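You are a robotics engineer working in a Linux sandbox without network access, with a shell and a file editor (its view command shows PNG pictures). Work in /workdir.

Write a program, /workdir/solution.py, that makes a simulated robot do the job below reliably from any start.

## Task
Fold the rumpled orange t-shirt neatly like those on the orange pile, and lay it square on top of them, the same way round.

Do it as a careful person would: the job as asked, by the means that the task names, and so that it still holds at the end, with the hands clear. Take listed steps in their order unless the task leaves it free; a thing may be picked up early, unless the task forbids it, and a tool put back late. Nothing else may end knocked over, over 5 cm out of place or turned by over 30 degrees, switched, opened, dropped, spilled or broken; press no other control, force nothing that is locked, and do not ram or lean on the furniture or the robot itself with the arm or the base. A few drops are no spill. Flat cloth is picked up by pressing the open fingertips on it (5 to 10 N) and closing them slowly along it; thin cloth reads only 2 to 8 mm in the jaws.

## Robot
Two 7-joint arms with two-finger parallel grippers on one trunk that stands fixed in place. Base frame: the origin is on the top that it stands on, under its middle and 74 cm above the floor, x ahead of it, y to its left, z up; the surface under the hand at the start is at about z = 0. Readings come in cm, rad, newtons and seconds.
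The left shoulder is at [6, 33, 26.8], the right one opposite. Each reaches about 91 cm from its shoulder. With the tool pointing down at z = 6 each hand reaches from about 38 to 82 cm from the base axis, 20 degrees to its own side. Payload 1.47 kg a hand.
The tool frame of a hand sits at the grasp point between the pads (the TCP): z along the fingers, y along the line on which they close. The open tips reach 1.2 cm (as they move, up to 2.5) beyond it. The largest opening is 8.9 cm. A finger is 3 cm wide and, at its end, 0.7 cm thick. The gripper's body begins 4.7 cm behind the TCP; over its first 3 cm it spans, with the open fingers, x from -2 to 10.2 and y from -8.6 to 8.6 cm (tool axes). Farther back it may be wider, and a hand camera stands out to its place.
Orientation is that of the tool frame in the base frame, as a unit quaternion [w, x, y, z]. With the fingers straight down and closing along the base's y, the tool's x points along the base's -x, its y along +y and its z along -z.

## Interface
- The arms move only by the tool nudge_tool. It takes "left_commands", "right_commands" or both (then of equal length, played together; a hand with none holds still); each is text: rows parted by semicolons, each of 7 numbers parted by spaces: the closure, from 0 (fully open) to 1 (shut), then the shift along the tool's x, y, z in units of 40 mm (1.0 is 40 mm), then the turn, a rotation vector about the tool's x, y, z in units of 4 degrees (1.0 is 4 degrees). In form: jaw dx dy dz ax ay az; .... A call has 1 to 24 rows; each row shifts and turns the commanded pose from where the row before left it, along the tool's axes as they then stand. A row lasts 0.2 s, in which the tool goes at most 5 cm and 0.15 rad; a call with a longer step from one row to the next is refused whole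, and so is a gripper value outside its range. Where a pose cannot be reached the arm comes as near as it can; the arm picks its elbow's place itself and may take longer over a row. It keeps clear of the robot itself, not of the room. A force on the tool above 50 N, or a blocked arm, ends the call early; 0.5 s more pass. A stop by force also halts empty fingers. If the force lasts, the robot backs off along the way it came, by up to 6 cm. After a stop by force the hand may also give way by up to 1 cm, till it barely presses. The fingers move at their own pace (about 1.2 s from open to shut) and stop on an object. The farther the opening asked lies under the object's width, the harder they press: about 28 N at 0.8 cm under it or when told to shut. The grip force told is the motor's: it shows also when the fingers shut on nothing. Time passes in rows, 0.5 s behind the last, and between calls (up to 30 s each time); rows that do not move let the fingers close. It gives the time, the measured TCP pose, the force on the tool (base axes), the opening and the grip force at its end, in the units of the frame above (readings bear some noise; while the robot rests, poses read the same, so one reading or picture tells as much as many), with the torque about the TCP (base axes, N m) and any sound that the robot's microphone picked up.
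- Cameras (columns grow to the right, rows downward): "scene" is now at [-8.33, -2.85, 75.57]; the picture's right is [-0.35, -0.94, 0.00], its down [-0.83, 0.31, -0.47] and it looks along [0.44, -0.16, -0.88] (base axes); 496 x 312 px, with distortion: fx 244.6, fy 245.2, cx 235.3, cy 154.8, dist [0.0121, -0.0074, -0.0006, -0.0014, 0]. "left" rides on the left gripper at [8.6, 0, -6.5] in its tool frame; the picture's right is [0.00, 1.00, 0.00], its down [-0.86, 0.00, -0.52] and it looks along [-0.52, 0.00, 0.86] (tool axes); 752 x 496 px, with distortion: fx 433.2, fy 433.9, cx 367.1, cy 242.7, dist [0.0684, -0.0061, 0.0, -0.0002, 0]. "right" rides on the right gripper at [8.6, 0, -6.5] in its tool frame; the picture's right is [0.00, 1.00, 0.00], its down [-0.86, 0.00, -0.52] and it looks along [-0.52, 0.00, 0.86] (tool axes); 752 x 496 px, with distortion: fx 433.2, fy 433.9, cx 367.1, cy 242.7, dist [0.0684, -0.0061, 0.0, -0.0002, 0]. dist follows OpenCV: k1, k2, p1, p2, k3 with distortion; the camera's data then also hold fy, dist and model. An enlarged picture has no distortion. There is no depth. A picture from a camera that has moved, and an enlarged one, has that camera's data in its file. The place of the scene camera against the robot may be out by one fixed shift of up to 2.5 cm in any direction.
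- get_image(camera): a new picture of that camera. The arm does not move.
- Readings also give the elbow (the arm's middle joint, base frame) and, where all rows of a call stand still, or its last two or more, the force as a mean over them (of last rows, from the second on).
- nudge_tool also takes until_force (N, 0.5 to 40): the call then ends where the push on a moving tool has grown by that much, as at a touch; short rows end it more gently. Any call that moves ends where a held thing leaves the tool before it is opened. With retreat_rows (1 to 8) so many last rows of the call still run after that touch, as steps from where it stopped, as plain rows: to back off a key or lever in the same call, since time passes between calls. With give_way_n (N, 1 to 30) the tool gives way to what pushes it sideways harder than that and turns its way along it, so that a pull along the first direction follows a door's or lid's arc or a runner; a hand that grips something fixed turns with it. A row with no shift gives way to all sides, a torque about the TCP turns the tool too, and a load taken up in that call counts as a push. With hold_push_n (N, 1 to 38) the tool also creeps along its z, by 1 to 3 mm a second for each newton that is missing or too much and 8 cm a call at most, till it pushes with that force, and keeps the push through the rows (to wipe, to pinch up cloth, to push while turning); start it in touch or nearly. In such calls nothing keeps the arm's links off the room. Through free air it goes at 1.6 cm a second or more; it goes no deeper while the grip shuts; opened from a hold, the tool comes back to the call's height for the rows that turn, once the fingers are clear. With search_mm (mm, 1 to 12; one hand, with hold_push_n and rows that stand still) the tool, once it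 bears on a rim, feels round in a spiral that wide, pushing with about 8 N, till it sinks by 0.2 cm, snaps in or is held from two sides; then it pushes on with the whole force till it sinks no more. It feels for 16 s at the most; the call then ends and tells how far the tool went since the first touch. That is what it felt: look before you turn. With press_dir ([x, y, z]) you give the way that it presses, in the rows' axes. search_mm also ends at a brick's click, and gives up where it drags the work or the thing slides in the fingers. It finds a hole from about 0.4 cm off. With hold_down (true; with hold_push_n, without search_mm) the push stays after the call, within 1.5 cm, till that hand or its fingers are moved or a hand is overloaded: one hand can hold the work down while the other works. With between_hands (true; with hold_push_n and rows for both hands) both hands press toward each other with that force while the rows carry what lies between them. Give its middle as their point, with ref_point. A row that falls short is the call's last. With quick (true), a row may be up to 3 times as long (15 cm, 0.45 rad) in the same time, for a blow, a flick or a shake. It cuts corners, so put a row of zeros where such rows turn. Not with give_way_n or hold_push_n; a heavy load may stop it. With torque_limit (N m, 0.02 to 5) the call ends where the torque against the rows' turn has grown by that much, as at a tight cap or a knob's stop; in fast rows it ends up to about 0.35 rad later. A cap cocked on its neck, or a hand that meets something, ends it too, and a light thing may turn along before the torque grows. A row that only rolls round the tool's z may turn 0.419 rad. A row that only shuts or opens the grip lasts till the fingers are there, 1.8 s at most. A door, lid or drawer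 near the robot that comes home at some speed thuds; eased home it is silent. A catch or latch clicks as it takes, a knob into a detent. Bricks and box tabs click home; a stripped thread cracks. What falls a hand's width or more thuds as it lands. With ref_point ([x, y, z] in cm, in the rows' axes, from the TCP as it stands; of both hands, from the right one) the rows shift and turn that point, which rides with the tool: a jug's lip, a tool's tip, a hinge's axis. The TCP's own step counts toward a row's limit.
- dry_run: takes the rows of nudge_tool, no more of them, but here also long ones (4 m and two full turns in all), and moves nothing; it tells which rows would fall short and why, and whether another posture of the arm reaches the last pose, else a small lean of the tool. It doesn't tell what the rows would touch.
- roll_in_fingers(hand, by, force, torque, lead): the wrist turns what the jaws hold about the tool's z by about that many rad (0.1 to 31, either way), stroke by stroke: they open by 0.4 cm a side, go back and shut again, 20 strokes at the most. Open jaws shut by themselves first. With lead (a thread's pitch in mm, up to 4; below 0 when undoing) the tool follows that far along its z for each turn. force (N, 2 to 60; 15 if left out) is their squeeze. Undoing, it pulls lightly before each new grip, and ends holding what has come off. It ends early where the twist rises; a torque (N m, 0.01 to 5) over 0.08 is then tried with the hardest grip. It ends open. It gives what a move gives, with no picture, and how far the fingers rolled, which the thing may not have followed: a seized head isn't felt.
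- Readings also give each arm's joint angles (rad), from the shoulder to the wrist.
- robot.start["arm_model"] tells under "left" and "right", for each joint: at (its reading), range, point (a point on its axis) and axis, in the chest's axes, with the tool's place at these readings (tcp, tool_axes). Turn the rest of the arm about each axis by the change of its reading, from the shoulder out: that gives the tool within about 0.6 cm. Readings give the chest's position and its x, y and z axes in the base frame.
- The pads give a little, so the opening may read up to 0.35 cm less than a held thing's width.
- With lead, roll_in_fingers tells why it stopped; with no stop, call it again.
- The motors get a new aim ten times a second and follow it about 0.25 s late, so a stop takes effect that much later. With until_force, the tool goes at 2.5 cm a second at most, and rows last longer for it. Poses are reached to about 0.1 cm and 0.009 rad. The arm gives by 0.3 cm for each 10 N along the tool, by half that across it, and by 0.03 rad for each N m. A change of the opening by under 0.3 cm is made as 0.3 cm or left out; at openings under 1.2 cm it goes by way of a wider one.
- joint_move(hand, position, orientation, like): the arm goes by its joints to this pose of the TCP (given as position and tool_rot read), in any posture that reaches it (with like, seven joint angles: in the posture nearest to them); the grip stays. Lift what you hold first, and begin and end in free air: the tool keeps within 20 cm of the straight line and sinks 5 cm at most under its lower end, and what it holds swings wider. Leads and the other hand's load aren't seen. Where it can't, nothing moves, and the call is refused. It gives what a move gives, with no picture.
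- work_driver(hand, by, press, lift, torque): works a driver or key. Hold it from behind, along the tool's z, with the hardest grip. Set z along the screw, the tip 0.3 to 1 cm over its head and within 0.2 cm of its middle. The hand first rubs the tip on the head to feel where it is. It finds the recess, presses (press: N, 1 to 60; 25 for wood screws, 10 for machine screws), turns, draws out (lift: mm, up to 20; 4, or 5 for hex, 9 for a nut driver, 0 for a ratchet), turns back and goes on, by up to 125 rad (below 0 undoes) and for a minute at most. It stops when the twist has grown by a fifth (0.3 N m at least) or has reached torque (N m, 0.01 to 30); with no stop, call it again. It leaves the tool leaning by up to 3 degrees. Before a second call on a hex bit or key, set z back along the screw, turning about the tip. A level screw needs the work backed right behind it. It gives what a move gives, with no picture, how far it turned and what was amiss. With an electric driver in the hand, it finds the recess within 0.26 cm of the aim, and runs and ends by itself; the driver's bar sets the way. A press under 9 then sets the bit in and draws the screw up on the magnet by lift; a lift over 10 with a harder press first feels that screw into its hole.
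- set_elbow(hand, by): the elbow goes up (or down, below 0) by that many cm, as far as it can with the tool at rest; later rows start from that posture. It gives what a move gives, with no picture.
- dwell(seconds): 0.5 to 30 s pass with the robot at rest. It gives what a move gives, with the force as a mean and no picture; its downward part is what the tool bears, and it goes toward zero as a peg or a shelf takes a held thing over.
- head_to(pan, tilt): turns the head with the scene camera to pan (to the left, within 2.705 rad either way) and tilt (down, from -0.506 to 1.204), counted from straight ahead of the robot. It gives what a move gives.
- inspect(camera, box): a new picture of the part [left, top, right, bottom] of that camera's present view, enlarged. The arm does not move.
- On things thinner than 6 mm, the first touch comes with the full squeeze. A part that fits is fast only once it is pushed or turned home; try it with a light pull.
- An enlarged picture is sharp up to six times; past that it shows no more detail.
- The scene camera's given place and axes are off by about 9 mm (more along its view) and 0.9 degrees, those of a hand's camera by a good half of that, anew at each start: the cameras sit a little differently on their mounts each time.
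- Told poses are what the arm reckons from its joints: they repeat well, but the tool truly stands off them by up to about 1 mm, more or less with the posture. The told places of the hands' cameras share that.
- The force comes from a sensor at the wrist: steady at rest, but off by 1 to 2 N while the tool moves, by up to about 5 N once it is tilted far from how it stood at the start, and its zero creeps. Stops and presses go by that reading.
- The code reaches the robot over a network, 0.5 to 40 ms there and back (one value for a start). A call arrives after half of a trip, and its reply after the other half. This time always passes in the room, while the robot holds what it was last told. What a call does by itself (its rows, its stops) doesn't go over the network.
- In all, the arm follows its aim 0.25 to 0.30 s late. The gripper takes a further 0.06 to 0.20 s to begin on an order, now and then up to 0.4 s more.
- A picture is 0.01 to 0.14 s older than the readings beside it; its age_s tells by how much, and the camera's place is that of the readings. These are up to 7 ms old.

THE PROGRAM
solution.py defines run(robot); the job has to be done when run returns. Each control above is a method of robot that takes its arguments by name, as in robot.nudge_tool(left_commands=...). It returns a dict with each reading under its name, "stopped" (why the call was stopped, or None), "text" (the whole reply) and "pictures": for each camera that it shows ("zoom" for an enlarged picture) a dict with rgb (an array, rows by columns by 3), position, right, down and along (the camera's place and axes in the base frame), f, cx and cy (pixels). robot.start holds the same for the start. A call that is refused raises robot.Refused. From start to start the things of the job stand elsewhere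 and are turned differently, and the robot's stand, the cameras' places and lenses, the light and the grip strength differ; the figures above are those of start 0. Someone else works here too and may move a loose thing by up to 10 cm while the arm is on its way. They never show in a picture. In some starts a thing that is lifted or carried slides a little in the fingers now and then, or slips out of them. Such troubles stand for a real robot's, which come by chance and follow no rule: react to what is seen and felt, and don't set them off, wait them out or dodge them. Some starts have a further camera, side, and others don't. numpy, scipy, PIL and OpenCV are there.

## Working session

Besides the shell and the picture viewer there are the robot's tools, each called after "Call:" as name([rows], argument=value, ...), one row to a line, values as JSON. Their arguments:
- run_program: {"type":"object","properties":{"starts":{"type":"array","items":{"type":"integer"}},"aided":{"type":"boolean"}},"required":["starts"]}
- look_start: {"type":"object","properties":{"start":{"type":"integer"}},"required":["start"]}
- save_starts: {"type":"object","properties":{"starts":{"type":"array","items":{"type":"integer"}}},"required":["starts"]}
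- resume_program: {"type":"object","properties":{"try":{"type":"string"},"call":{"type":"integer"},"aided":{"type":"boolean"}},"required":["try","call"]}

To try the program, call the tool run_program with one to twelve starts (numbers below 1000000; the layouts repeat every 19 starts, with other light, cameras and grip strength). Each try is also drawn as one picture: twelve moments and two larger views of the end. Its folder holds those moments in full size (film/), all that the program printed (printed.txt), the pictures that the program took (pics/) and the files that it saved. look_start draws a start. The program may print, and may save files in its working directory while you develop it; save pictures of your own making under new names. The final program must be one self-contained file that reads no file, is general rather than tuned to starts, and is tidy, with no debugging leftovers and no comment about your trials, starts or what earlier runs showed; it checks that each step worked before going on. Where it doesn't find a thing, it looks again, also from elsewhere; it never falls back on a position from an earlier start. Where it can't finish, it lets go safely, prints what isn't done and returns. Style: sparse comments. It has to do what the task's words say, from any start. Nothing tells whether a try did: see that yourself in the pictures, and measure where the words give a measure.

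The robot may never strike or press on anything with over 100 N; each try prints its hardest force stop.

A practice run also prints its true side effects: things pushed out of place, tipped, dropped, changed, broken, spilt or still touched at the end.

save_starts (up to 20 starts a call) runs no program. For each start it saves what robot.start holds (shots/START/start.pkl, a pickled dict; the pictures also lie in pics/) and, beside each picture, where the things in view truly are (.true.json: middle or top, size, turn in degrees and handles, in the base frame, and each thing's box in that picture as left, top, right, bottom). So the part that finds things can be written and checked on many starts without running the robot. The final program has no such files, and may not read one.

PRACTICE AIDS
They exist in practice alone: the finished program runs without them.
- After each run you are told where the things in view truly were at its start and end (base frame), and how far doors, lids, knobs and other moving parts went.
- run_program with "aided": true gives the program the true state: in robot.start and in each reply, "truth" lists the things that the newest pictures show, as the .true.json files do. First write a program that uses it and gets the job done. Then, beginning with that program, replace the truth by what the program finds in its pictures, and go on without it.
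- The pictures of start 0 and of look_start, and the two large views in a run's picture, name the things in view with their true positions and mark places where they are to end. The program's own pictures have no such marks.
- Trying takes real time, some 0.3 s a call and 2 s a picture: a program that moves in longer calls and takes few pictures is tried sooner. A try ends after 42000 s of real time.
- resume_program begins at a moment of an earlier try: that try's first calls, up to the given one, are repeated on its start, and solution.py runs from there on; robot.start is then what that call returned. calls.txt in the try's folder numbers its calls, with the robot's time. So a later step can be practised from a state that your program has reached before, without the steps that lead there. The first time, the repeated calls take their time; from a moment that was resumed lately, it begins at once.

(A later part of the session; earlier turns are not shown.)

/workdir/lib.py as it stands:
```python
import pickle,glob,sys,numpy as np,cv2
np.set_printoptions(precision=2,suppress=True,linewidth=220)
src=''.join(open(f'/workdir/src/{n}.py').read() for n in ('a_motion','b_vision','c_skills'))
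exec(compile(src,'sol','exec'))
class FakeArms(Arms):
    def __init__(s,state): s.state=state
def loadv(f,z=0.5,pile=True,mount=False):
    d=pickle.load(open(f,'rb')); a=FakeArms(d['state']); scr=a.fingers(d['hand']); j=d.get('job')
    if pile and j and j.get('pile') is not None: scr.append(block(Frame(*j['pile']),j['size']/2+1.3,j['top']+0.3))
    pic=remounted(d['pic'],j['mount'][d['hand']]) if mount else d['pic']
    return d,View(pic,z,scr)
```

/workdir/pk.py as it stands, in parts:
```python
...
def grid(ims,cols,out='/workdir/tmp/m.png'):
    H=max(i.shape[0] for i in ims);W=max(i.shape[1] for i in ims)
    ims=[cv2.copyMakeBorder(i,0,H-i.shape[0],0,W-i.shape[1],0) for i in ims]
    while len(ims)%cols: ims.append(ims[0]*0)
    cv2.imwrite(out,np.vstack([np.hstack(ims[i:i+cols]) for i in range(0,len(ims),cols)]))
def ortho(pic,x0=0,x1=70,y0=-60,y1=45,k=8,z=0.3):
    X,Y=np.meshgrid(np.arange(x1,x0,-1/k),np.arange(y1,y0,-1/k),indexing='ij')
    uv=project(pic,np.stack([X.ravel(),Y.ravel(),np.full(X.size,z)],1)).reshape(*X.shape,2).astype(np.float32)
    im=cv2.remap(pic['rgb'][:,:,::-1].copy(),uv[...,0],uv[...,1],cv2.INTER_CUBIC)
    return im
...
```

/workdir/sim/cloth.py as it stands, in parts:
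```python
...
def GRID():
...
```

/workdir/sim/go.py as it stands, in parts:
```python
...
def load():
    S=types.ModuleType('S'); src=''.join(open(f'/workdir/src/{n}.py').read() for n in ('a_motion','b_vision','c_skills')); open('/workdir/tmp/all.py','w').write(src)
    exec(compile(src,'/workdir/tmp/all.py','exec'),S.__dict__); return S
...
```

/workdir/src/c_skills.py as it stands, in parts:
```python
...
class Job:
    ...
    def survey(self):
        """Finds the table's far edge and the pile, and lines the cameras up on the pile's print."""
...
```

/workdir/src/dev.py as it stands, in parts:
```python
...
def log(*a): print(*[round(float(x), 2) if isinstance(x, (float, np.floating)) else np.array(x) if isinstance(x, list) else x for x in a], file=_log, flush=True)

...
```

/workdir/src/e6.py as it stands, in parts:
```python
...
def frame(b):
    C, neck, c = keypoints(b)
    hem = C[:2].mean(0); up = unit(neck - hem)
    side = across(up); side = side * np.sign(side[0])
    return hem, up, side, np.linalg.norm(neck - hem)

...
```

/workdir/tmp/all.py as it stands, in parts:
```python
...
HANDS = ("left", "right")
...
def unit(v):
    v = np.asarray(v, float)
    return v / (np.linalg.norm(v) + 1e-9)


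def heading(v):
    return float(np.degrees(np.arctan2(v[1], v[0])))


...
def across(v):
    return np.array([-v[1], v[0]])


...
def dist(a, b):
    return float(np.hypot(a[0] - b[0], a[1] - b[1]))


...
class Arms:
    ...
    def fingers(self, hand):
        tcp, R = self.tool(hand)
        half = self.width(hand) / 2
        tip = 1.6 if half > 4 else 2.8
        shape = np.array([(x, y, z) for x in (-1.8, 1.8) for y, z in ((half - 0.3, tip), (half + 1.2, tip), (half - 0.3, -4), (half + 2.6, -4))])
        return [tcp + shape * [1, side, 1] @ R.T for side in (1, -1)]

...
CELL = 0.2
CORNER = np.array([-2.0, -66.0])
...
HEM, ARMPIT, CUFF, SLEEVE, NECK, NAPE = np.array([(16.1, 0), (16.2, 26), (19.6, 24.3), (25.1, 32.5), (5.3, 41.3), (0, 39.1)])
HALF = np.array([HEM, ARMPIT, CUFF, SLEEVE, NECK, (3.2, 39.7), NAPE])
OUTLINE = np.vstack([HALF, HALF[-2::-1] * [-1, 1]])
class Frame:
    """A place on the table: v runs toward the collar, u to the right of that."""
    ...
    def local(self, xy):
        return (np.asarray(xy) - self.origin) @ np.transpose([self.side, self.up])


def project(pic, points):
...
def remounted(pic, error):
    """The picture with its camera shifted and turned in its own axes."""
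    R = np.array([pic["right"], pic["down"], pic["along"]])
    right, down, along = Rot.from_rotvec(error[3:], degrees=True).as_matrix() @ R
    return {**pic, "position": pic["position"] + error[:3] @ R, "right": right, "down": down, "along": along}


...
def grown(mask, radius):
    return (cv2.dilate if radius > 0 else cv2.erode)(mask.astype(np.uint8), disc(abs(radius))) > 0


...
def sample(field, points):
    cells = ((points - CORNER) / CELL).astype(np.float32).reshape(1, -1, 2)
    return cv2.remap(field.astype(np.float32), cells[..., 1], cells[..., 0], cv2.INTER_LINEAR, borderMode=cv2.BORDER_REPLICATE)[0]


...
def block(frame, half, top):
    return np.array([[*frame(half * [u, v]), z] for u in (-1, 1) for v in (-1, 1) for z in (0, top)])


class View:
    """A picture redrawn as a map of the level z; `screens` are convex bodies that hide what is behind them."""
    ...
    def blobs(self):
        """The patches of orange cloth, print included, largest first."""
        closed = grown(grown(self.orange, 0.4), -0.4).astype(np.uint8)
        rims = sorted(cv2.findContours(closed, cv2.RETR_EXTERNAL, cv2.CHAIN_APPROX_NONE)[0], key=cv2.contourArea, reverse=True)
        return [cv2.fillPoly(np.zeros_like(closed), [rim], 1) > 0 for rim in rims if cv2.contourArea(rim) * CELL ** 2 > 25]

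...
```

```bash
cd /workdir && python3 - <<'E'
from lib import *
import json
for s in (0,2,7,9,11,13):
    f=sorted(glob.glob(f'runs/009_start{s}/v*survey.pkl'))[2]
    d=pickle.load(open(f,'rb'))
    print(s,[(t['size'],t['foot_top_z']) for t in d['truth'] if t['name'].startswith('folded')],d['pic']['f'],d['pic']['cx'],d['pic']['cy'])
E={14: 47.5, 12: 52.5, 18: 52.5, 0: 57.5, 1: 57.5, 3: 57.5, 9: 57.5, 16: 57.5}
CABLE = {**dict.fromkeys((1, 9, 16), -51), **dict.fromkeys((0, 2, 7, 12, 17, 18), -56), 3: -61, 14: -61}
for L in range(19):
    T=[t for f in glob.glob(f'/workdir/shots/{L}/pics/*.true.json') for t in json.load(open(f))['things']]
    P={tuple(t['centre']):t for t in T if t['name']=='folded orange t-shirt'}
    p=max(P.values(),key=lambda t:t['centre'][2]); 
    C=np.vstack([block(Frame(t['centre'][:2],t['yaw']+90),np.array(t['size'][:2])/2,0)[:,:2] for t in P.values()])
    h=next((t['centre'][:2] for t in T if t['name']=='orange t-shirt'),None)
    print(L,'E',E.get(L,62.5),'cable',CABLE.get(L,-46),'pile',p['centre'],p['yaw'],p['size'],len(P),'room',C[:,1].min().round(1),'x',C[:,0].min().round(0),C[:,0].max().round(0),'heap',h)
E
```

```text
0 [([18.9, 22.9, 2.1], [4.2, 6.2]), ([18.9, 22.9, 2.1], [1.8, 4.3]), ([18.9, 22.9, 2.1], [-0.2, 2.2])] 433.2 367.1 242.7
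2 [([18.9, 22.9, 2.1], [4.2, 6.2]), ([18.9, 22.9, 2.1], [1.8, 4.3]), ([18.9, 22.9, 2.1], [-0.2, 2.2])] 433.2 367.1 242.7
7 [([18.9, 22.9, 2.1], [4.2, 6.2]), ([18.9, 22.9, 2.1], [1.8, 4.3]), ([18.9, 22.9, 2.1], [-0.2, 2.2])] 433.2 367.1 242.7
9 [([18.9, 22.9, 2.1], [4.2, 6.2]), ([18.9, 22.9, 2.1], [1.8, 4.3]), ([18.9, 22.9, 2.1], [-0.2, 2.2])] 433.2 367.1 242.7
11 [([18.9, 22.9, 2.1], [4.2, 6.2]), ([18.9, 22.9, 2.1], [1.8, 4.3]), ([18.9, 22.9, 2.1], [-0.2, 2.2])] 433.2 367.1 242.7
13 [([18.9, 22.9, 2.1], [4.2, 6.2]), ([18.9, 22.9, 2.1], [1.8, 4.3]), ([18.9, 22.9, 2.1], [-0.2, 2.2])] 433.2 367.1 242.7
0 E 57.5 cable -56 pile [24.9, 16.7, 5.2] 84.0 [18.9, 22.9, 2.1] 3 room 6.1 x 11.0 37.0 heap [31.9, -7.7]
1 E 57.5 cable -51 pile [29.9, 30.6, 5.2] 118.0 [18.9, 22.9, 2.1] 3 room 16.9 x 15.0 44.0 heap [28.0, -10.4]
2 E 62.5 cable -56 pile [35.3, 20.6, 5.2] 107.0 [18.9, 22.9, 2.1] 3 room 8.0 x 21.0 49.0 heap [35.4, -19.3]
3 E 57.5 cable -61 pile [26.8, 16.4, 5.2] 92.0 [18.9, 22.9, 2.1] 3 room 6.6 x 14.0 39.0 heap [30.1, -12.2]
4 E 62.5 cable -46 pile [33.6, 31.8, 5.2] 103.0 [18.9, 22.9, 2.1] 3 room 19.5 x 19.0 47.0 heap [31.0, 2.2]
5 E 62.5 cable -46 pile [29.8, 32.1, 5.2] 87.0 [18.9, 22.9, 2.1] 2 room 22.1 x 17.0 42.0 heap [33.4, -6.4]
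6 E 62.5 cable -46 pile [41.6, 32.7, 5.2] 88.0 [18.9, 22.9, 2.1] 3 room 22.9 x 29.0 53.0 heap [41.5, -6.3]
7 E 62.5 cable -56 pile [35.1, 19.3, 5.2] 77.0 [18.9, 22.9, 2.1] 3 room 7.5 x 21.0 48.0 heap [44.5, -19.7]
8 E 62.5 cable -46 pile [37.0, 38.8, 5.2] 106.0 [18.9, 22.9, 2.1] 3 room 26.3 x 23.0 51.0 heap [34.1, -6.3]
9 E 57.5 cable -51 pile [32.5, 28.2, 5.2] 105.0 [18.9, 22.9, 2.1] 2 room 15.8 x 18.0 46.0 heap [29.0, -10.4]
10 E 62.5 cable -46 pile [29.3, 31.0, 5.2] 111.0 [18.9, 22.9, 2.1] 3 room 18.0 x 14.0 43.0 heap [32.9, 2.6]
11 E 62.5 cable -46 pile [47.4, 26.6, 5.2] 89.0 [18.9, 22.9, 2.1] 3 room 17.0 x 35.0 59.0 heap [30.6, -7.1]
12 E 52.5 cable -56 pile [31.1, 19.7, 5.2] 90.0 [18.9, 22.9, 2.1] 3 room 10.2 x 18.0 43.0 heap [22.1, -15.4]
13 E 62.5 cable -46 pile [32.1, 26.1, 5.2] 74.0 [18.9, 22.9, 2.1] 3 room 13.9 x 18.0 46.0 heap [30.8, 1.0]
14 E 47.5 cable -61 pile [28.4, 18.4, 5.2] 89.0 [18.9, 22.9, 2.1] 3 room 8.8 x 16.0 40.0 heap [18.7, -12.9]
15 E 62.5 cable -46 pile [35.8, 34.4, 5.2] 94.0 [18.9, 22.9, 2.1] 3 room 24.2 x 23.0 48.0 heap [34.6, 3.3]
16 E 57.5 cable -51 pile [27.5, 22.0, 5.2] 69.0 [18.9, 22.9, 2.1] 2 room 9.0 x 13.0 42.0 heap [28.2, -11.3]
17 E 62.5 cable -56 pile [35.1, 16.9, 5.2] 109.0 [18.9, 22.9, 2.1] 2 room 4.2 x 20.0 49.0 heap [34.3, -9.6]
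18 E 52.5 cable -56 pile [31.3, 24.2, 5.2] 122.0 [18.9, 22.9, 2.1] 3 room 10.1 x 16.0 46.0 heap None
```

```bash
cd /workdir && cat > cal.py <<'E'
from lib import *
import itertools,time
def rays(pic,px,e):
    K=np.array([[pic['f']*(1+e[6]/100),0,pic['cx']],[0,pic['fy']*(1+e[6]/100),pic['cy']],[0,0,1]])
    D=np.array(pic['dist'],float); D[0]+=e[7]/100 if len(e)>7 else 0
    q=cv2.undistortPoints(px.reshape(-1,1,2).astype(np.float64),K,D)[:,0]
    p=remounted(pic,e[:6]); d=np.c_[q,np.ones(len(q))]@np.array([p['right'],p['down'],p['along']])
    return p['position'],d/np.linalg.norm(d,axis=1)[:,None]
def meet(o1,d1,o2,d2):
    b=o2-o1; n=np.cross(d1,d2); nn=(n*n).sum(1)+1e-12
    t1=(np.cross(b,d2)*n).sum(1)/nn; t2=(np.cross(b,d1)*n).sum(1)/nn
    gap=(n@b)/np.sqrt(nn)
    return gap/np.hypot(t1,t2)*433,(o1+t1[:,None]*d1+o2+t2[:,None]*d2)/2,np.minimum(t1,t2)
sift=cv2.SIFT_create(contrastThreshold=0.02)
def calib(files,npar=7,show=True):
    S=[]
    for f in files:
        d=pickle.load(open(f,'rb')); g=cv2.cvtColor(d['pic']['rgb'],cv2.COLOR_RGB2GRAY); k,de=sift.detectAndCompute(g,None)
        S.append((d['hand'],d['pic'],np.array([p.pt for p in k]),de))
    pairs=[]; z=np.zeros(npar)
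    for a,b in itertools.combinations(S,2):
        if np.linalg.norm(a[1]['position']-b[1]['position'])<4: continue
        m=[(x.queryIdx,x.trainIdx) for x,y in cv2.BFMatcher().knnMatch(a[3],b[3],k=2) if x.distance<0.75*y.distance]
        if not m: continue
        i,j=np.array(m).T; e,P,t=meet(*rays(a[1],a[2][i],z),*rays(b[1],b[2][j],z)); ok=(abs(e)<14)&(t>20)&(t<250)
        if ok.sum()>4: pairs.append((a[0],a[1],a[2][i[ok]],b[0],b[1],b[2][j[ok]]))
    def res(x,full=False):
        E=dict(zip(HANDS,x.reshape(2,-1))); o=[meet(*rays(p,u,E[h]),*rays(q,v,E[g])) for h,p,u,g,q,v in pairs]
        if full: return o
        return np.concatenate([r[0] for r in o]+[x*0.3])
    t=time.time(); fit=least_squares(res,np.zeros(2*npar),loss='cauchy',f_scale=0.5)
    o=res(fit.x,True); e=np.concatenate([r[0] for r in o]); P=np.vstack([r[1] for r in o])[abs(e)<1]
    sd=np.sqrt(np.diag(np.linalg.inv(fit.jac.T@fit.jac)))*0.3
    if show:
        print('n',[len(p[2]) for p in pairs],'med',np.median(abs(e)).round(2),'t',round(time.time()-t,1)); print(fit.x.reshape(2,-1)); print('sd',sd.reshape(2,-1))
        print('floor',np.median(P[P[:,2]<-50,2]).round(1),(P[:,2]<-50).sum(),'table',np.median(P[abs(P[:,2])<2,2]).round(2),(abs(P[:,2])<2).sum())
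        p=[t for t in d['truth'] if t['name'].startswith('folded')][0]['centre']; m=np.linalg.norm(P[:,:2]-p[:2],axis=1)<7; print('pile',np.median(P[m,2]).round(2),m.sum())
    return fit.x
if __name__=='__main__':
  for s in (0,2,7,9,11,13):
    print('start',s); calib(sorted(glob.glob(f'runs/009_start{s}/v*survey.pkl'))+sorted(glob.glob(f'runs/009_start{s}/v*heap.pkl'))[:1])
E
timeout 500 python3 cal.py
```

```text
start 0
n [122, 129, 291, 614, 121, 183, 118, 129, 83, 161, 305, 93, 210, 30, 265, 213, 30, 95, 116, 70] med 0.12 t 0.6
[[-0.35  0.01  0.55 -0.08 -0.13  0.18  0.14]
 [ 0.05 -0.2   0.87 -0.28 -0.43 -0.27 -0.08]]
sd [[0.01 0.01 0.07 0.   0.   0.01 0.09]
 [0.01 0.02 0.08 0.02 0.01 0.01 0.09]]
floor -74.2 2121 table 1.12 109
pile 5.23 530
start 2
n [98, 124, 336, 619, 128, 130, 133, 105, 103, 205, 282, 77, 220, 35, 315, 209, 41, 86, 91, 79] med 0.19 t 0.7
[[-0.06 -0.12  0.52  0.09 -0.35 -0.02 -2.01]
 [-0.43  0.89  0.32 -0.54 -0.17 -0.45 -0.47]]
sd [[0.01 0.01 0.09 0.01 0.   0.01 0.12]
 [0.01 0.03 0.09 0.02 0.01 0.02 0.13]]
floor -74.7 2090 table 1.15 20
pile 6.43 610
start 7
n [60, 126, 297, 367, 85, 68, 125, 92, 102, 254, 377, 72, 176, 42, 267, 132, 39, 70, 86, 130] med 0.12 t 0.6
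[[ 0.33 -0.34 -0.89  0.43  0.05 -0.42 -0.19]
 [-0.33 -0.64 -1.13 -0.08 -0.15  0.84  0.36]]
sd [[0.01 0.01 0.07 0.01 0.   0.01 0.1 ]
 [0.01 0.02 0.07 0.01 0.01 0.02 0.09]]
floor -73.9 1737 table 1.31 91
pile 5.95 526
start 9
n [132, 133, 350, 601, 196, 188, 184, 111, 154, 166, 272, 139, 289, 53, 313, 227, 41, 143, 122, 113] med 0.12 t 1.0
[[ 1.19  0.52 -1.21 -0.02 -0.07 -0.23  0.43]
 [-0.3  -0.47  0.83  0.44 -0.6   0.27 -0.34]]
sd [[0.01 0.01 0.09 0.01 0.   0.01 0.09]
 [0.01 0.02 0.08 0.01 0.01 0.01 0.09]]
floor -73.6 2877 table 1.14 53
pile 5.93 518
start 11
n [57, 115, 212, 305, 84, 108, 142, 80, 125, 125, 268, 217, 232, 72, 283, 169, 53, 173, 73, 69] med 0.17 t 0.7
[[ 0.38  0.19 -1.6  -0.25 -0.02 -0.2   0.53]
 [-0.15  0.34 -1.41 -0.75  0.07  0.06  0.79]]
sd [[0.01 0.01 0.1  0.01 0.   0.01 0.13]
 [0.01 0.02 0.09 0.01 0.01 0.01 0.13]]
floor -74.4 1882 table 1.2 72
pile 5.5 535
start 13
n [124, 137, 192, 660, 150, 201, 118, 81, 142, 200, 294, 81, 290, 60, 172, 247, 51, 114, 179, 89] med 0.11 t 0.7
[[-0.06  0.04 -0.18  0.13 -0.05  0.3  -0.49]
 [ 0.23 -0.64  0.5   0.39 -0.24 -0.38  0.02]]
sd [[0.01 0.01 0.07 0.01 0.   0.01 0.09]
 [0.01 0.02 0.07 0.02 0.01 0.01 0.09]]
floor -73.1 2097 table 1.23 61
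pile 6.12 639
```

```bash
cd /workdir && python3 - <<'E'
from cal import *
M={}
for s in (0,2,7,9,11,13):
    print('start',s); M[s]=None
    import cal
    def rays6(pic,px,e,_r=cal.rays): return _r(pic,px,np.r_[e[:6],0])
    if s==0: cal.rays=rays6
    M[s]=calib(sorted(glob.glob(f'runs/009_start{s}/v*survey.pkl'))+sorted(glob.glob(f'runs/009_start{s}/v*heap.pkl'))[:1],6).reshape(2,6)
pickle.dump(M,open('tmp/mounts009.pkl','wb'))
import re
for s in (0,2,7,9,11,13):
    print('==',s); pos=None
    for l in open(f'runs/009_start{s}/log.txt'):
        m=re.findall(r'([lr])\[([^\]]*)\] F\[[^\]]*\] w([\d.]+)',l)
        if m: pos={h:(np.array(p.split(),float),float(w)) for h,p,w in m}; n=l.split()[0]
        elif ' hem ' in l and l.split()[0] in('stretch',):
            g=re.search(r'hem (.*) sleeves (.*) neck (.*) open',l); K=np.array(eval(g.group(1))+eval(g.group(2))+[eval(g.group(3))])
            o=[]
            for h,(p,w) in pos.items():
                d=np.linalg.norm(K-(p-[0,0,2.4]),axis=1); o.append(f"{h}:{['H0','H1','S2','S3','N'][d.argmin()]} {d.min():.1f}")
            print(n,l.split(' t=')[0],o)
E
```

```text
start 0
n [122, 129, 291, 614, 121, 183, 118, 129, 83, 161, 305, 93, 210, 30, 265, 213, 30, 95, 116, 70] med 0.11 t 0.6
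[[-0.35  0.01  0.63 -0.08 -0.12  0.18]
 [ 0.05 -0.16  0.81 -0.31 -0.44 -0.29]]
sd [[0.01 0.01 0.05 0.   0.   0.01]
 [0.01 0.02 0.05 0.01 0.01 0.01]]
floor -74.3 2121 table 1.14 110
pile 5.22 530
start 2
n [98, 124, 336, 619, 128, 130, 133, 105, 103, 205, 282, 77, 220, 35, 315, 209, 41, 86, 91, 79] med 0.21 t 0.5
[[-0.08 -0.03 -0.65  0.03 -0.37 -0.  ]
 [-0.37  0.62  0.04 -0.29 -0.06 -0.38]]
sd [[0.01 0.01 0.05 0.01 0.   0.02]
 [0.01 0.02 0.05 0.01 0.01 0.02]]
floor -74.8 2062 table 1.37 24
pile 6.63 610
start 7
n [60, 126, 297, 367, 85, 68, 125, 92, 102, 254, 377, 72, 176, 42, 267, 132, 39, 70, 86, 130] med 0.12 t 0.5
[[ 0.33 -0.33 -1.02  0.42  0.05 -0.41]
 [-0.32 -0.72 -0.91  0.   -0.12  0.85]]
sd [[0.01 0.01 0.04 0.01 0.   0.01]
 [0.01 0.02 0.04 0.01 0.01 0.02]]
floor -73.9 1737 table 1.31 90
pile 5.98 526
start 9
n [132, 133, 350, 601, 196, 188, 184, 111, 154, 166, 272, 139, 289, 53, 313, 227, 41, 143, 122, 113] med 0.13 t 0.7
[[ 1.2   0.49 -0.87 -0.   -0.06 -0.27]
 [-0.32 -0.36  0.62  0.36 -0.64  0.21]]
sd [[0.01 0.01 0.05 0.   0.   0.01]
 [0.01 0.02 0.05 0.01 0.01 0.01]]
floor -73.5 2878 table 1.27 56
pile 5.84 518
start 11
n [57, 115, 212, 305, 84, 108, 142, 80, 125, 125, 268, 217, 232, 72, 283, 169, 53, 173, 73, 69] med 0.17 t 0.5
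[[ 0.38  0.17 -1.29 -0.23 -0.01 -0.19]
 [-0.15  0.26 -0.9  -0.7   0.09  0.06]]
sd [[0.01 0.01 0.05 0.   0.   0.01]
 [0.01 0.01 0.05 0.01 0.01 0.01]]
floor -74.0 1884 table 1.22 81
pile 5.45 534
start 13
n [124, 137, 192, 660, 150, 201, 118, 81, 142, 200, 294, 81, 290, 60, 172, 247, 51, 114, 179, 89] med 0.12 t 0.5
[[-0.07  0.06 -0.49  0.12 -0.05  0.32]
 [ 0.25 -0.72  0.49  0.47 -0.21 -0.36]]
sd [[0.01 0.01 0.05 0.   0.   0.01]
 [0.01 0.01 0.04 0.01 0.01 0.01]]
floor -73.0 2097 table 1.15 60
pile 6.18 639
== 0
#34 stretch -> 39.22 ['l:H1 7.2', 'r:S3 4.0']
#52 stretch -> 44.65 ['l:H1 10.0', 'r:S3 1.0']
#69 stretch -> 48.47 ['l:S2 1.1', 'r:S3 1.2']
#99 stretch -> 48.68 ['l:H0 3.6', 'r:N 2.0']
#116 stretch -> 44.77 ['l:H1 2.1', 'r:N 2.0']
#134 stretch -> 31.4 ['l:H1 3.4', 'r:H0 3.7']
#170 stretch -> 49.89 ['l:H0 1.6', 'r:S2 4.1']
#187 stretch -> 43.12 ['l:S3 0.7', 'r:S2 5.3']
== 2
#35 stretch -> 44.32 ['l:S3 2.7', 'r:S2 1.1']
#75 stretch -> 52.23 ['l:H0 3.6', 'r:S2 0.9']
#94 stretch -> 46.9 ['l:S3 4.7', 'r:S2 0.9']
#112 stretch -> FAIL ['l:H0 40.0', 'r:H0 1.8']
== 7
#34 stretch -> 41.19 ['l:S2 4.8', 'r:S3 2.8']
#50 stretch -> 47.13 ['l:S2 4.5', 'r:S3 0.4']
#67 stretch -> 51.96 ['l:H1 1.1', 'r:S3 0.5']
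#85 stretch -> 51.72 ['l:S2 0.4', 'r:S3 1.2']
#111 stretch -> 33.71 ['l:S2 10.7', 'r:S3 1.4']
#128 stretch -> 43.17 ['l:S2 0.6', 'r:S3 1.4']
#144 stretch -> 52.38 ['l:S2 0.6', 'r:H0 1.0']
#162 stretch -> 39.29 ['l:S3 0.9', 'r:S3 38.9']
== 9
#35 stretch -> 45.5 ['l:S3 2.7', 'r:S3 45.8']
#62 stretch -> 41.67 ['l:H1 4.3', 'r:N 2.8']
#95 stretch -> 50.85 ['l:S2 1.0', 'r:S3 1.6']
#112 stretch -> 38.08 ['l:H0 3.8', 'r:S3 1.3']
#147 stretch -> 47.62 ['l:N 3.2', 'r:H1 14.2']
#165 stretch -> 52.33 ['l:N 3.5', 'r:H0 2.1']
#182 stretch -> 25.35 ['l:H1 1.4', 'r:H0 1.9']
== 11
#33 stretch -> 40.42 ['l:S2 6.8', 'r:S3 2.6']
#51 stretch -> 47.31 ['l:S2 6.6', 'r:H0 1.0']
#68 stretch -> 56.36 ['l:S2 0.6', 'r:H0 0.9']
#86 stretch -> 39.71 ['l:H0 40.3', 'r:H0 0.7']
== 13
#33 stretch -> 33.37 ['l:H0 5.8', 'r:N 2.3']
#49 stretch -> 38.32 ['l:H0 3.8', 'r:S2 7.2']
#66 stretch -> 47.91 ['l:H0 0.4', 'r:S2 7.1']
#98 stretch -> 43.62 ['l:H1 1.3', 'r:N 5.9']
#114 stretch -> 39.68 ['l:H1 5.4', 'r:N 6.8']
#142 stretch -> 52.32 ['l:S3 0.5', 'r:H1 3.5']
#160 stretch -> 36.77 ['l:S2 0.3', 'r:H1 3.5']
```

```bash
cd /workdir && cat > rec.py <<'E'
from lib import *
import pk,time
MM=pickle.load(open('tmp/mounts009.pkl','rb'))
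def spaced(line, spacing=0.8):
    parts=[(np.linspace(a,b,2*n+1)[1::2], np.tile(-across(unit(b-a)),(n,1))) for a,b in zip(line,line[1:]) for n in [max(1,round(dist(a,b)/spacing))]]
    return [np.vstack(p) for p in zip(*parts)]
class Shape:
    def __init__(self, cloth, known):
        self.cloth, self.known, self.points = cloth, known, GRID[cloth]
        inside = cv2.distanceTransform((cloth | ~known).astype(np.uint8), cv2.DIST_L2, 5)
        outside = cv2.distanceTransform((~cloth).astype(np.uint8), cv2.DIST_L2, 5)
        self.field = (outside - inside + np.where(cloth, 0.5, -0.5)) * CELL
        self.sure = grown(known, -0.6).astype(np.float32)
        rim = max(cv2.findContours(cloth.astype(np.uint8), cv2.RETR_EXTERNAL, cv2.CHAIN_APPROX_NONE)[0], key=len)
        self.corners = CORNER + CELL * cv2.approxPolyDP(rim, 0.6 / CELL, True)[:, 0, ::-1]
    def misses(self, frame, rim, normals):
        on, within = frame(rim), frame(rim - 0.8*normals)
        gap = sample(self.field, on)
        return gap, (sample(self.sure, on) > 0.5), (sample(self.field, within) < gap - 0.45)
    def find(self, line, corner):
        rim, normals = spaced(line)
        def cost(f):
            gap, sure, faces = self.misses(f, rim, normals)
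            return np.where(sure, np.where(faces, np.minimum(np.abs(gap), 1.5), 1.5), 0.9).mean()
        def res(x):
            gap, sure, _ = self.misses(Frame(x[:2] - Frame((0,0),x[2])(corner), x[2]), rim, normals); return gap*sure
        def at(x): return Frame(x[:2] - Frame((0,0),x[2])(corner), x[2])
        guesses = sorted((np.r_[c, a] for c in self.corners for a in range(0,360,6)), key=lambda x: cost(at(x)))[:6]
        fits = [at(least_squares(res, g, loss="cauchy", f_scale=0.4, x_scale=[1, 1, 3], max_nfev=20,
                          jac=lambda x: np.transpose([(res(x + d) - res(x - d)) / (2 * d.max()) for d in np.diag([0.2, 0.2, 0.8])])).x) for g in guesses]
        best = min(fits, key=cost)
        return best, cost(best)
SP=np.array([(16.2,22),ARMPIT,CUFF,SLEEVE,(SLEEVE+NECK)/2]); HP=np.array([(-16.1,10),(-16.1,0),HEM,(16.1,10)])
def draw(v,shape,items,name,k=1.0):
    im=pk.ortho(v.pic,2,70,-55,30,5*k); px=lambda P:np.round(np.c_[(30-P[:,1]),(70-P[:,0])]*5*k).astype(np.int32)
    y=34
    for label,f,c,line,col in items:
        if c<0.62:
            cv2.polylines(im,[px(f(OUTLINE))],True,col,1); cv2.polylines(im,[px(f(line))],False,col,2)
        cv2.putText(im,f'{label} {c:.2f}',(4,y),0,0.5,col,2); y+=16
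    cv2.putText(im,name,(4,16),0,0.5,(0,255,255),2); return im
if __name__=='__main__':
    ims=[]
    for f in sorted(glob.glob('runs/009*/v*apex.pkl')+glob.glob('runs/009*/v*hem.pkl')+glob.glob('runs/009*/v*far_side.pkl')):
        s=int(f.split('start')[1].split('/')[0]); d=pickle.load(open(f,'rb')); j=d['job']
        scr=FakeArms(d['state']).fingers(d['hand'])+[block(Frame(*j['pile']),j['size']/2+1.3,6.3)]
        v=View(remounted(d['pic'],MM[s][HANDS.index(d['hand'])]),0.5,scr)
        b=v.blobs()[0]; t=time.time(); sh=Shape(b,v.seen&(GRID[...,0]<j['edge']+1))
        it=[('S+',*sh.find(SP,SLEEVE),SP,(0,255,0)),('S-',*sh.find(SP[::-1]*[-1,1],SLEEVE*[-1,1]),SP[::-1]*[-1,1],(255,255,0)),('H',*sh.find(HP,HEM),HP,(255,0,0))]
        ims.append(draw(v,sh,it,f.split('start')[1][:-4]))
    print(time.time()-t); pk.grid(ims,5)
E
python3 rec.py
```

```text
0.8108253479003906
```

View /workdir/tmp/m.png

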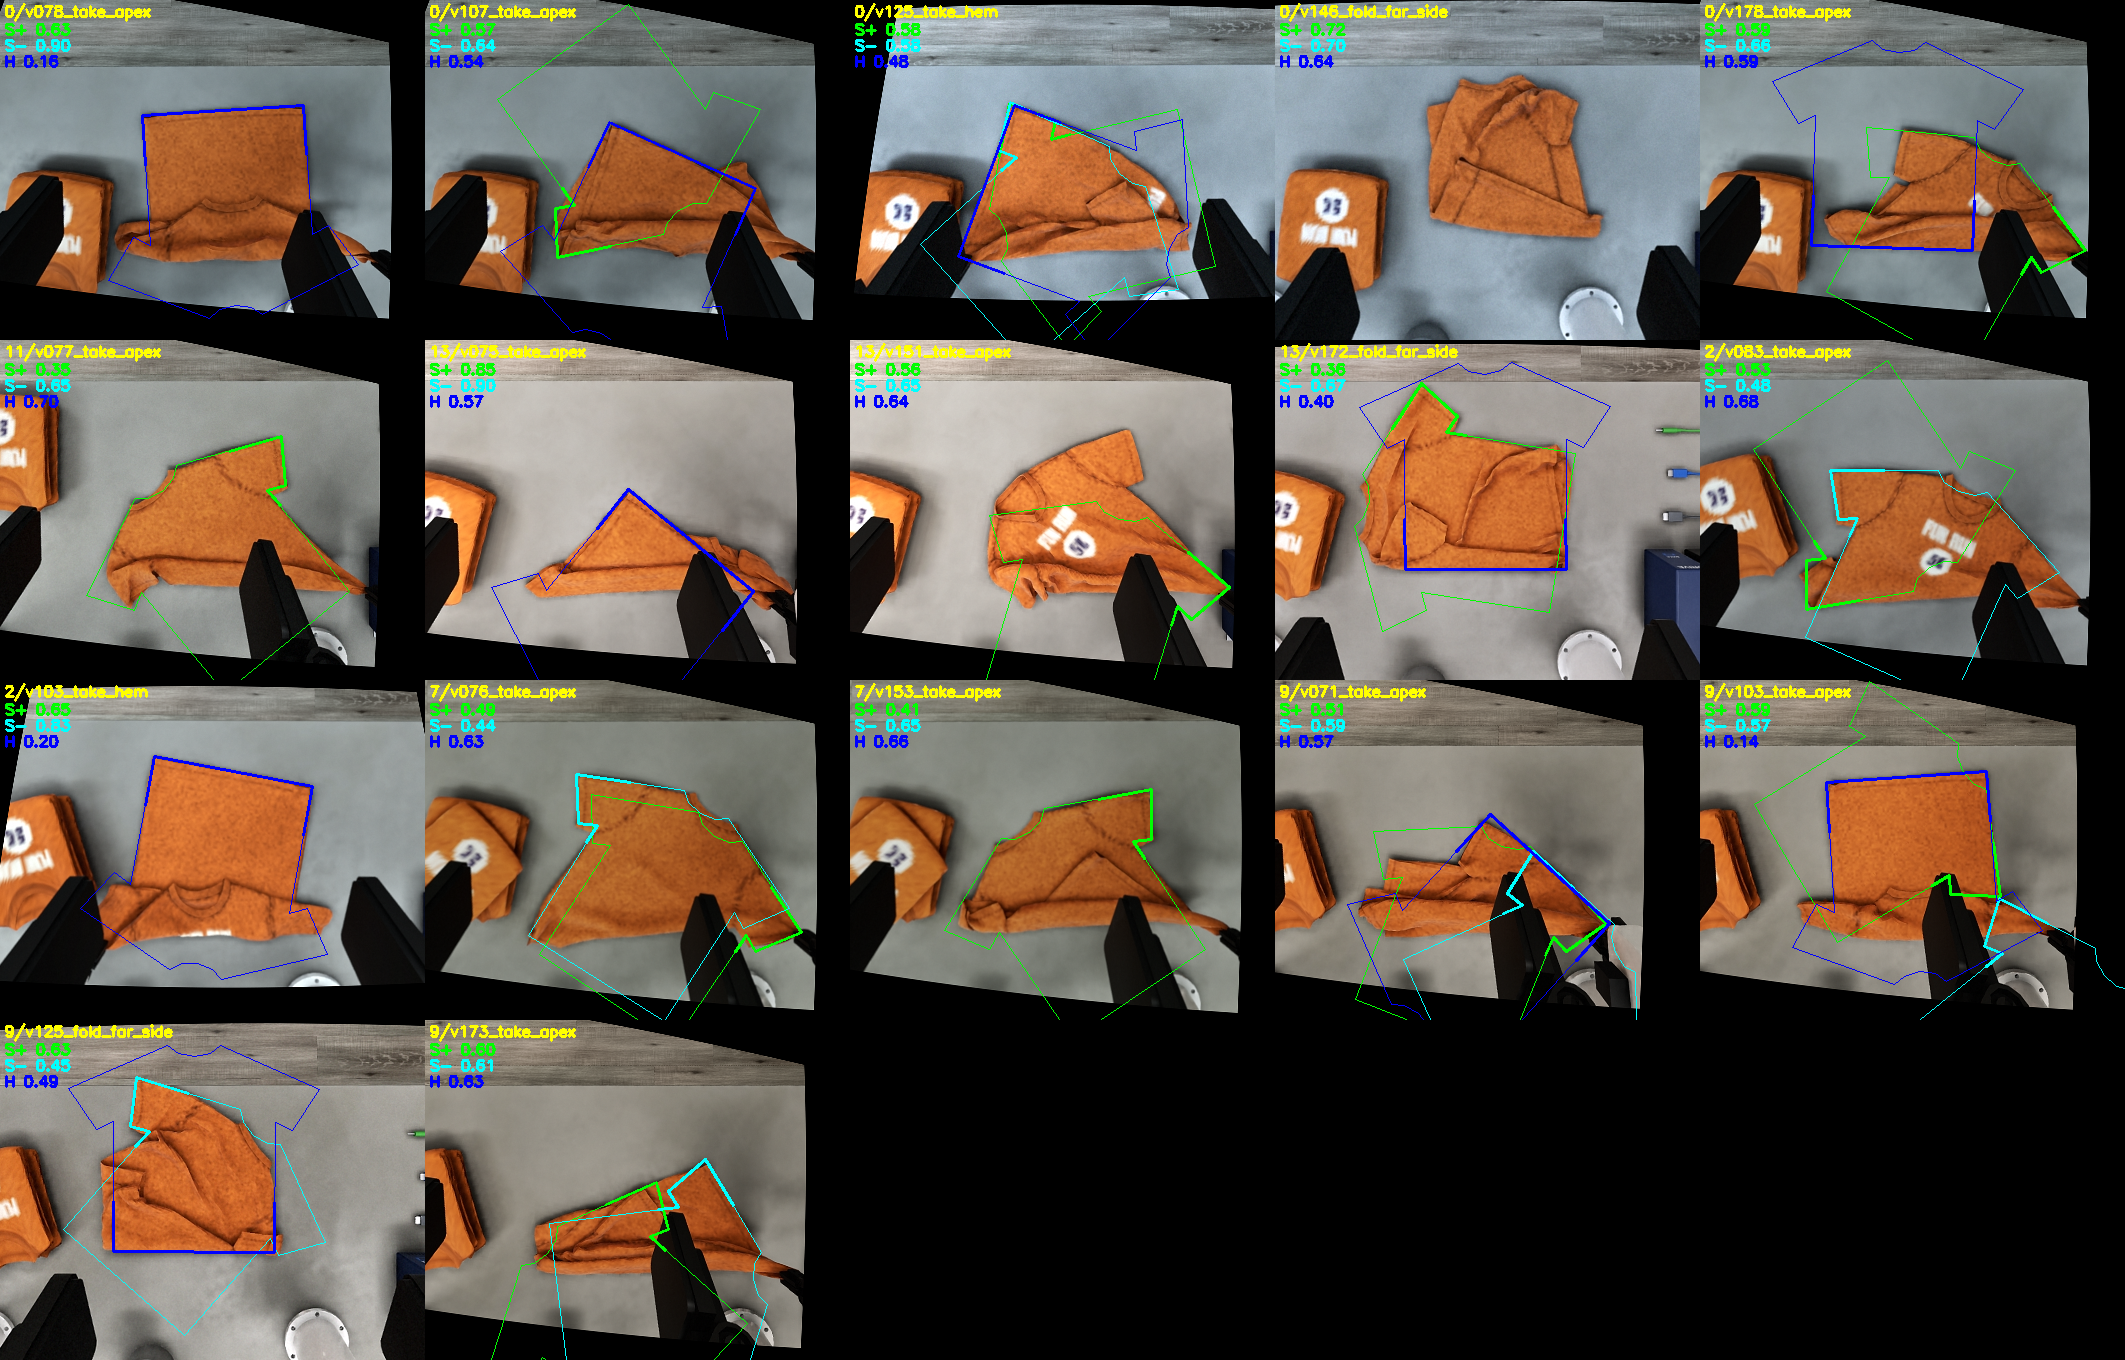

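```bash
cd /workdir && python3 - <<'E'
from rec import *
ims=[];acc=[]
for f,sg in (('11/v077',1),('13/v172',1),('7/v153',1),('7/v076',-1),('2/v083',-1),('9/v125',-1),('13/v151',1),('0/v178',-1)):
    f=glob.glob(f'runs/009_start{f}*.pkl')[0]
    s=int(f.split('start')[1].split('/')[0]); d=pickle.load(open(f,'rb')); j=d['job']
    scr=FakeArms(d['state']).fingers(d['hand'])+[block(Frame(*j['pile']),j['size']/2+1.3,6.3)]
    v=View(remounted(d['pic'],MM[s][HANDS.index(d['hand'])]),0.5,scr); b=v.blobs()[0]; sh=Shape(b,v.seen&(GRID[...,0]<j['edge']+1))
    sh.corners=sh.corners[sh.corners[:,0]>sh.corners[:,0].max()-2]
    line=SP if sg>0 else SP[::-1]*[-1,1]; fr,c=sh.find(line,SLEEVE*[sg,1])
    U,V=np.meshgrid(np.arange(3,29,.06),np.arange(44,17,-.06)); P=fr(np.dstack([U*sg,V]))
    px=project(v.pic,np.dstack([P,np.full(U.shape,.5)])).astype(np.float32); im=cv2.remap(v.pic['rgb'][:,:,::-1].copy(),px,None,cv2.INTER_CUBIC)
    m=cv2.remap(sh.field.astype(np.float32),((P-CORNER)/CELL)[...,::-1].astype(np.float32),None,cv2.INTER_LINEAR); im[abs(m)<0.04]=(255,255,255)
    cv2.polylines(im,[np.round(np.c_[(HALF[:,0]-3)/.06,(44-HALF[:,1])/.06]).astype(np.int32)],False,(0,255,0),1); cv2.putText(im,f'{f[14:22]} {c:.2f}',(4,16),0,.5,(0,255,255),2); ims.append(im)
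pk.grid(ims,4)
E
```

```text
(no output)
```

View /workdir/tmp/m.png

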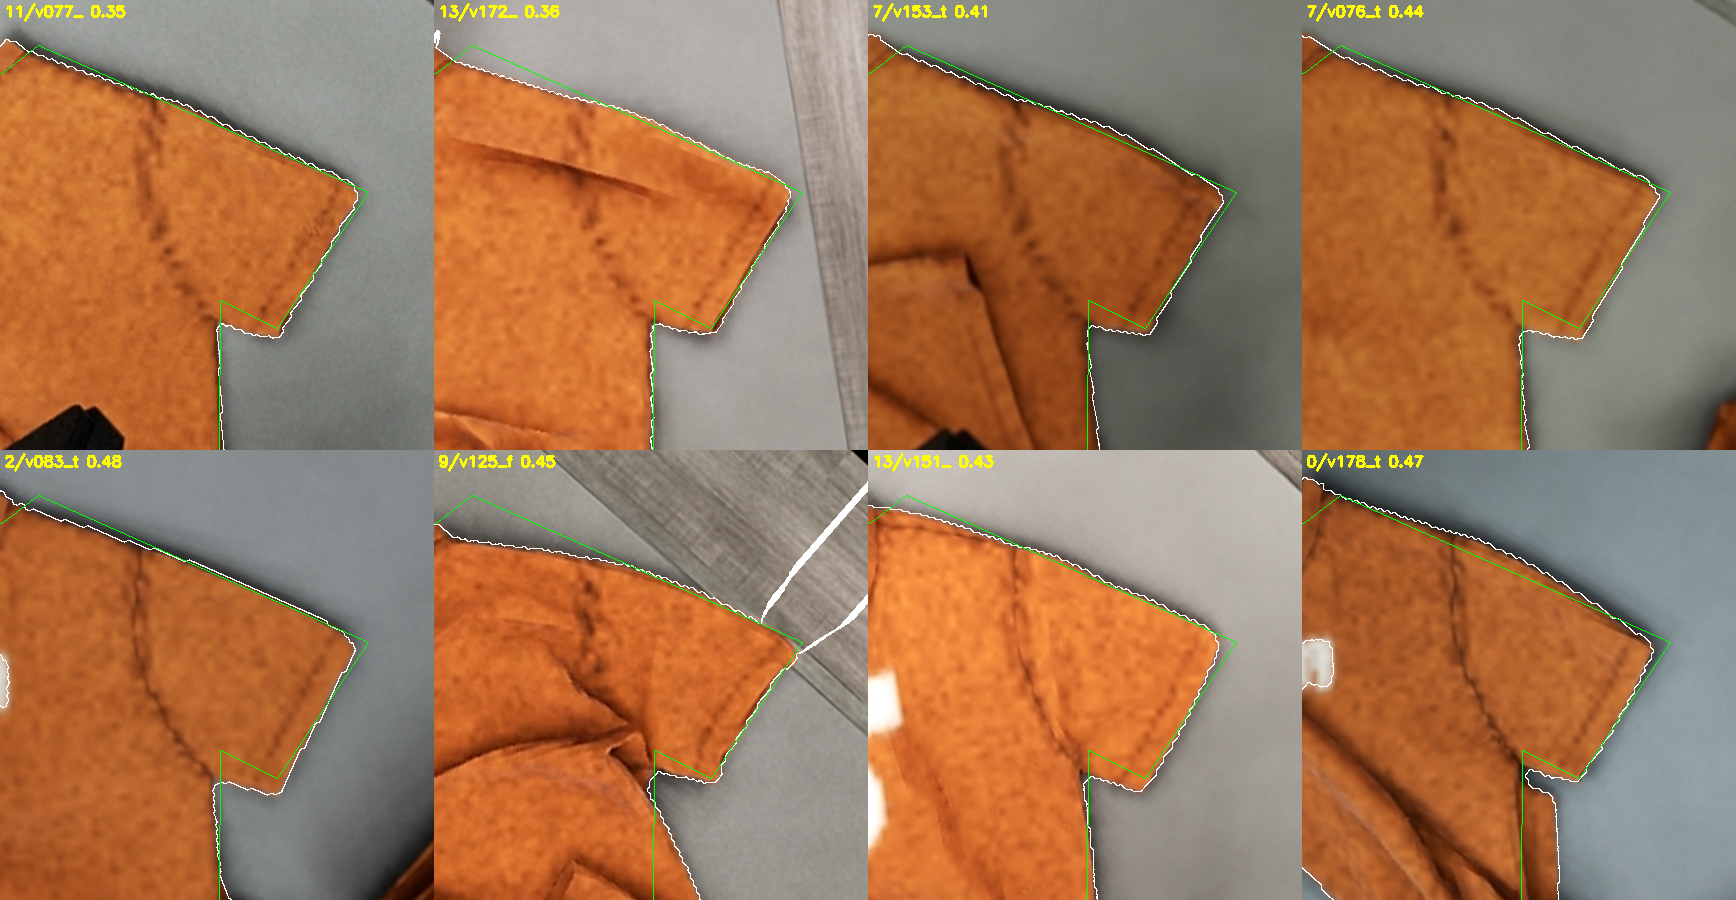

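```bash
cd /workdir && ls runs/008_start10 | head -60; ls runs/008_start10/pics | head -40
```

```text
calls.txt
film
film.png
l1_l.pkl
l1_r.pkl
l2_held_left.pkl
l2_held_right.pkl
l2_l.pkl
l2_r.pkl
l3_held_left.pkl
l3_held_right.pkl
l3_l.pkl
l3_r.pkl
log.txt
pics
printed.txt
s0_l.pkl
s0_r.pkl
solution.py
000_left.json
000_left.png
000_right.json
000_right.png
000_scene.json
000_scene.png
000_side.json
000_side.png
002_right.json
002_right.png
003_left.json
003_left.png
011_right.json
011_right.png
012_left.json
012_left.png
018_left.json
018_left.png
019_right.json
019_right.png
023_right.json
023_right.png
024_left.json
024_left.png
030_left.json
030_left.png
031_right.json
031_right.png
035_right.json
035_right.png
036_left.json
036_left.png
```

```bash
cd /workdir && python3 - <<'E'
from rec import *
ims=[]
for f in ('l2_l','l2_r','l3_l','l3_r'):
    d=pickle.load(open(f'runs/008_start10/{f}.pkl','rb')); pic=d['pic'] if 'pic' in d else d
    t=next(t for t in d['truth'] if t['name']=='orange t-shirt'); K=np.array(t['own_corners']+[t['neck']])
    o=(K[0,:2]+K[1,:2])/2; fr=Frame(o,heading(K[4,:2]-o)); print(fr.local(K[:,:2]).ravel(),K[:,2],pic['position'])
    U,V=np.meshgrid(np.arange(-29,29,.065),np.arange(46,-4,-.065)); P=fr(np.dstack([U,V]))
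    px=project(pic,np.dstack([P,np.full(U.shape,.4)])).astype(np.float32); im=cv2.remap(pic['rgb'][:,:,::-1].copy(),px,None,cv2.INTER_CUBIC)
    H=np.array([(16.1,0),(16.2,24.5),(19.7,23.9),(24.8,32.4),(15,37.2),(4.6,41.4),(3,39.8),(0,39.2)]); O=np.vstack([H,H[-2::-1]*[-1,1]])
    cv2.polylines(im,[np.round(np.c_[(O[:,0]+29)/.065,(46-O[:,1])/.065]).astype(np.int32)],True,(0,255,0),1); ims.append(im)
pk.grid(ims[:2],2)
E
```

```text
[-15.44  -0.45  15.44   0.45  19.17  30.74 -23.74  30.48  -0.    38.01] [1.  1.4 2.3 0.1 0.2] [49.18 18.15 55.23]
[-15.44  -0.45  15.44   0.45  19.17  30.74 -23.74  30.48  -0.    38.01] [1.  1.4 2.3 0.1 0.2] [ 51.98 -18.05  58.9 ]
[ -4.53 -14.02   4.53  14.02 -22.58  29.36  16.46   9.99   0.    30.43] [0.9 1.5 2.  0.3 0.2] [49.01 18.17 55.39]
[ -4.53 -14.02   4.53  14.02 -22.58  29.36  16.46   9.99   0.    30.43] [0.9 1.5 2.  0.3 0.2] [ 51.61 -18.    59.05]
```

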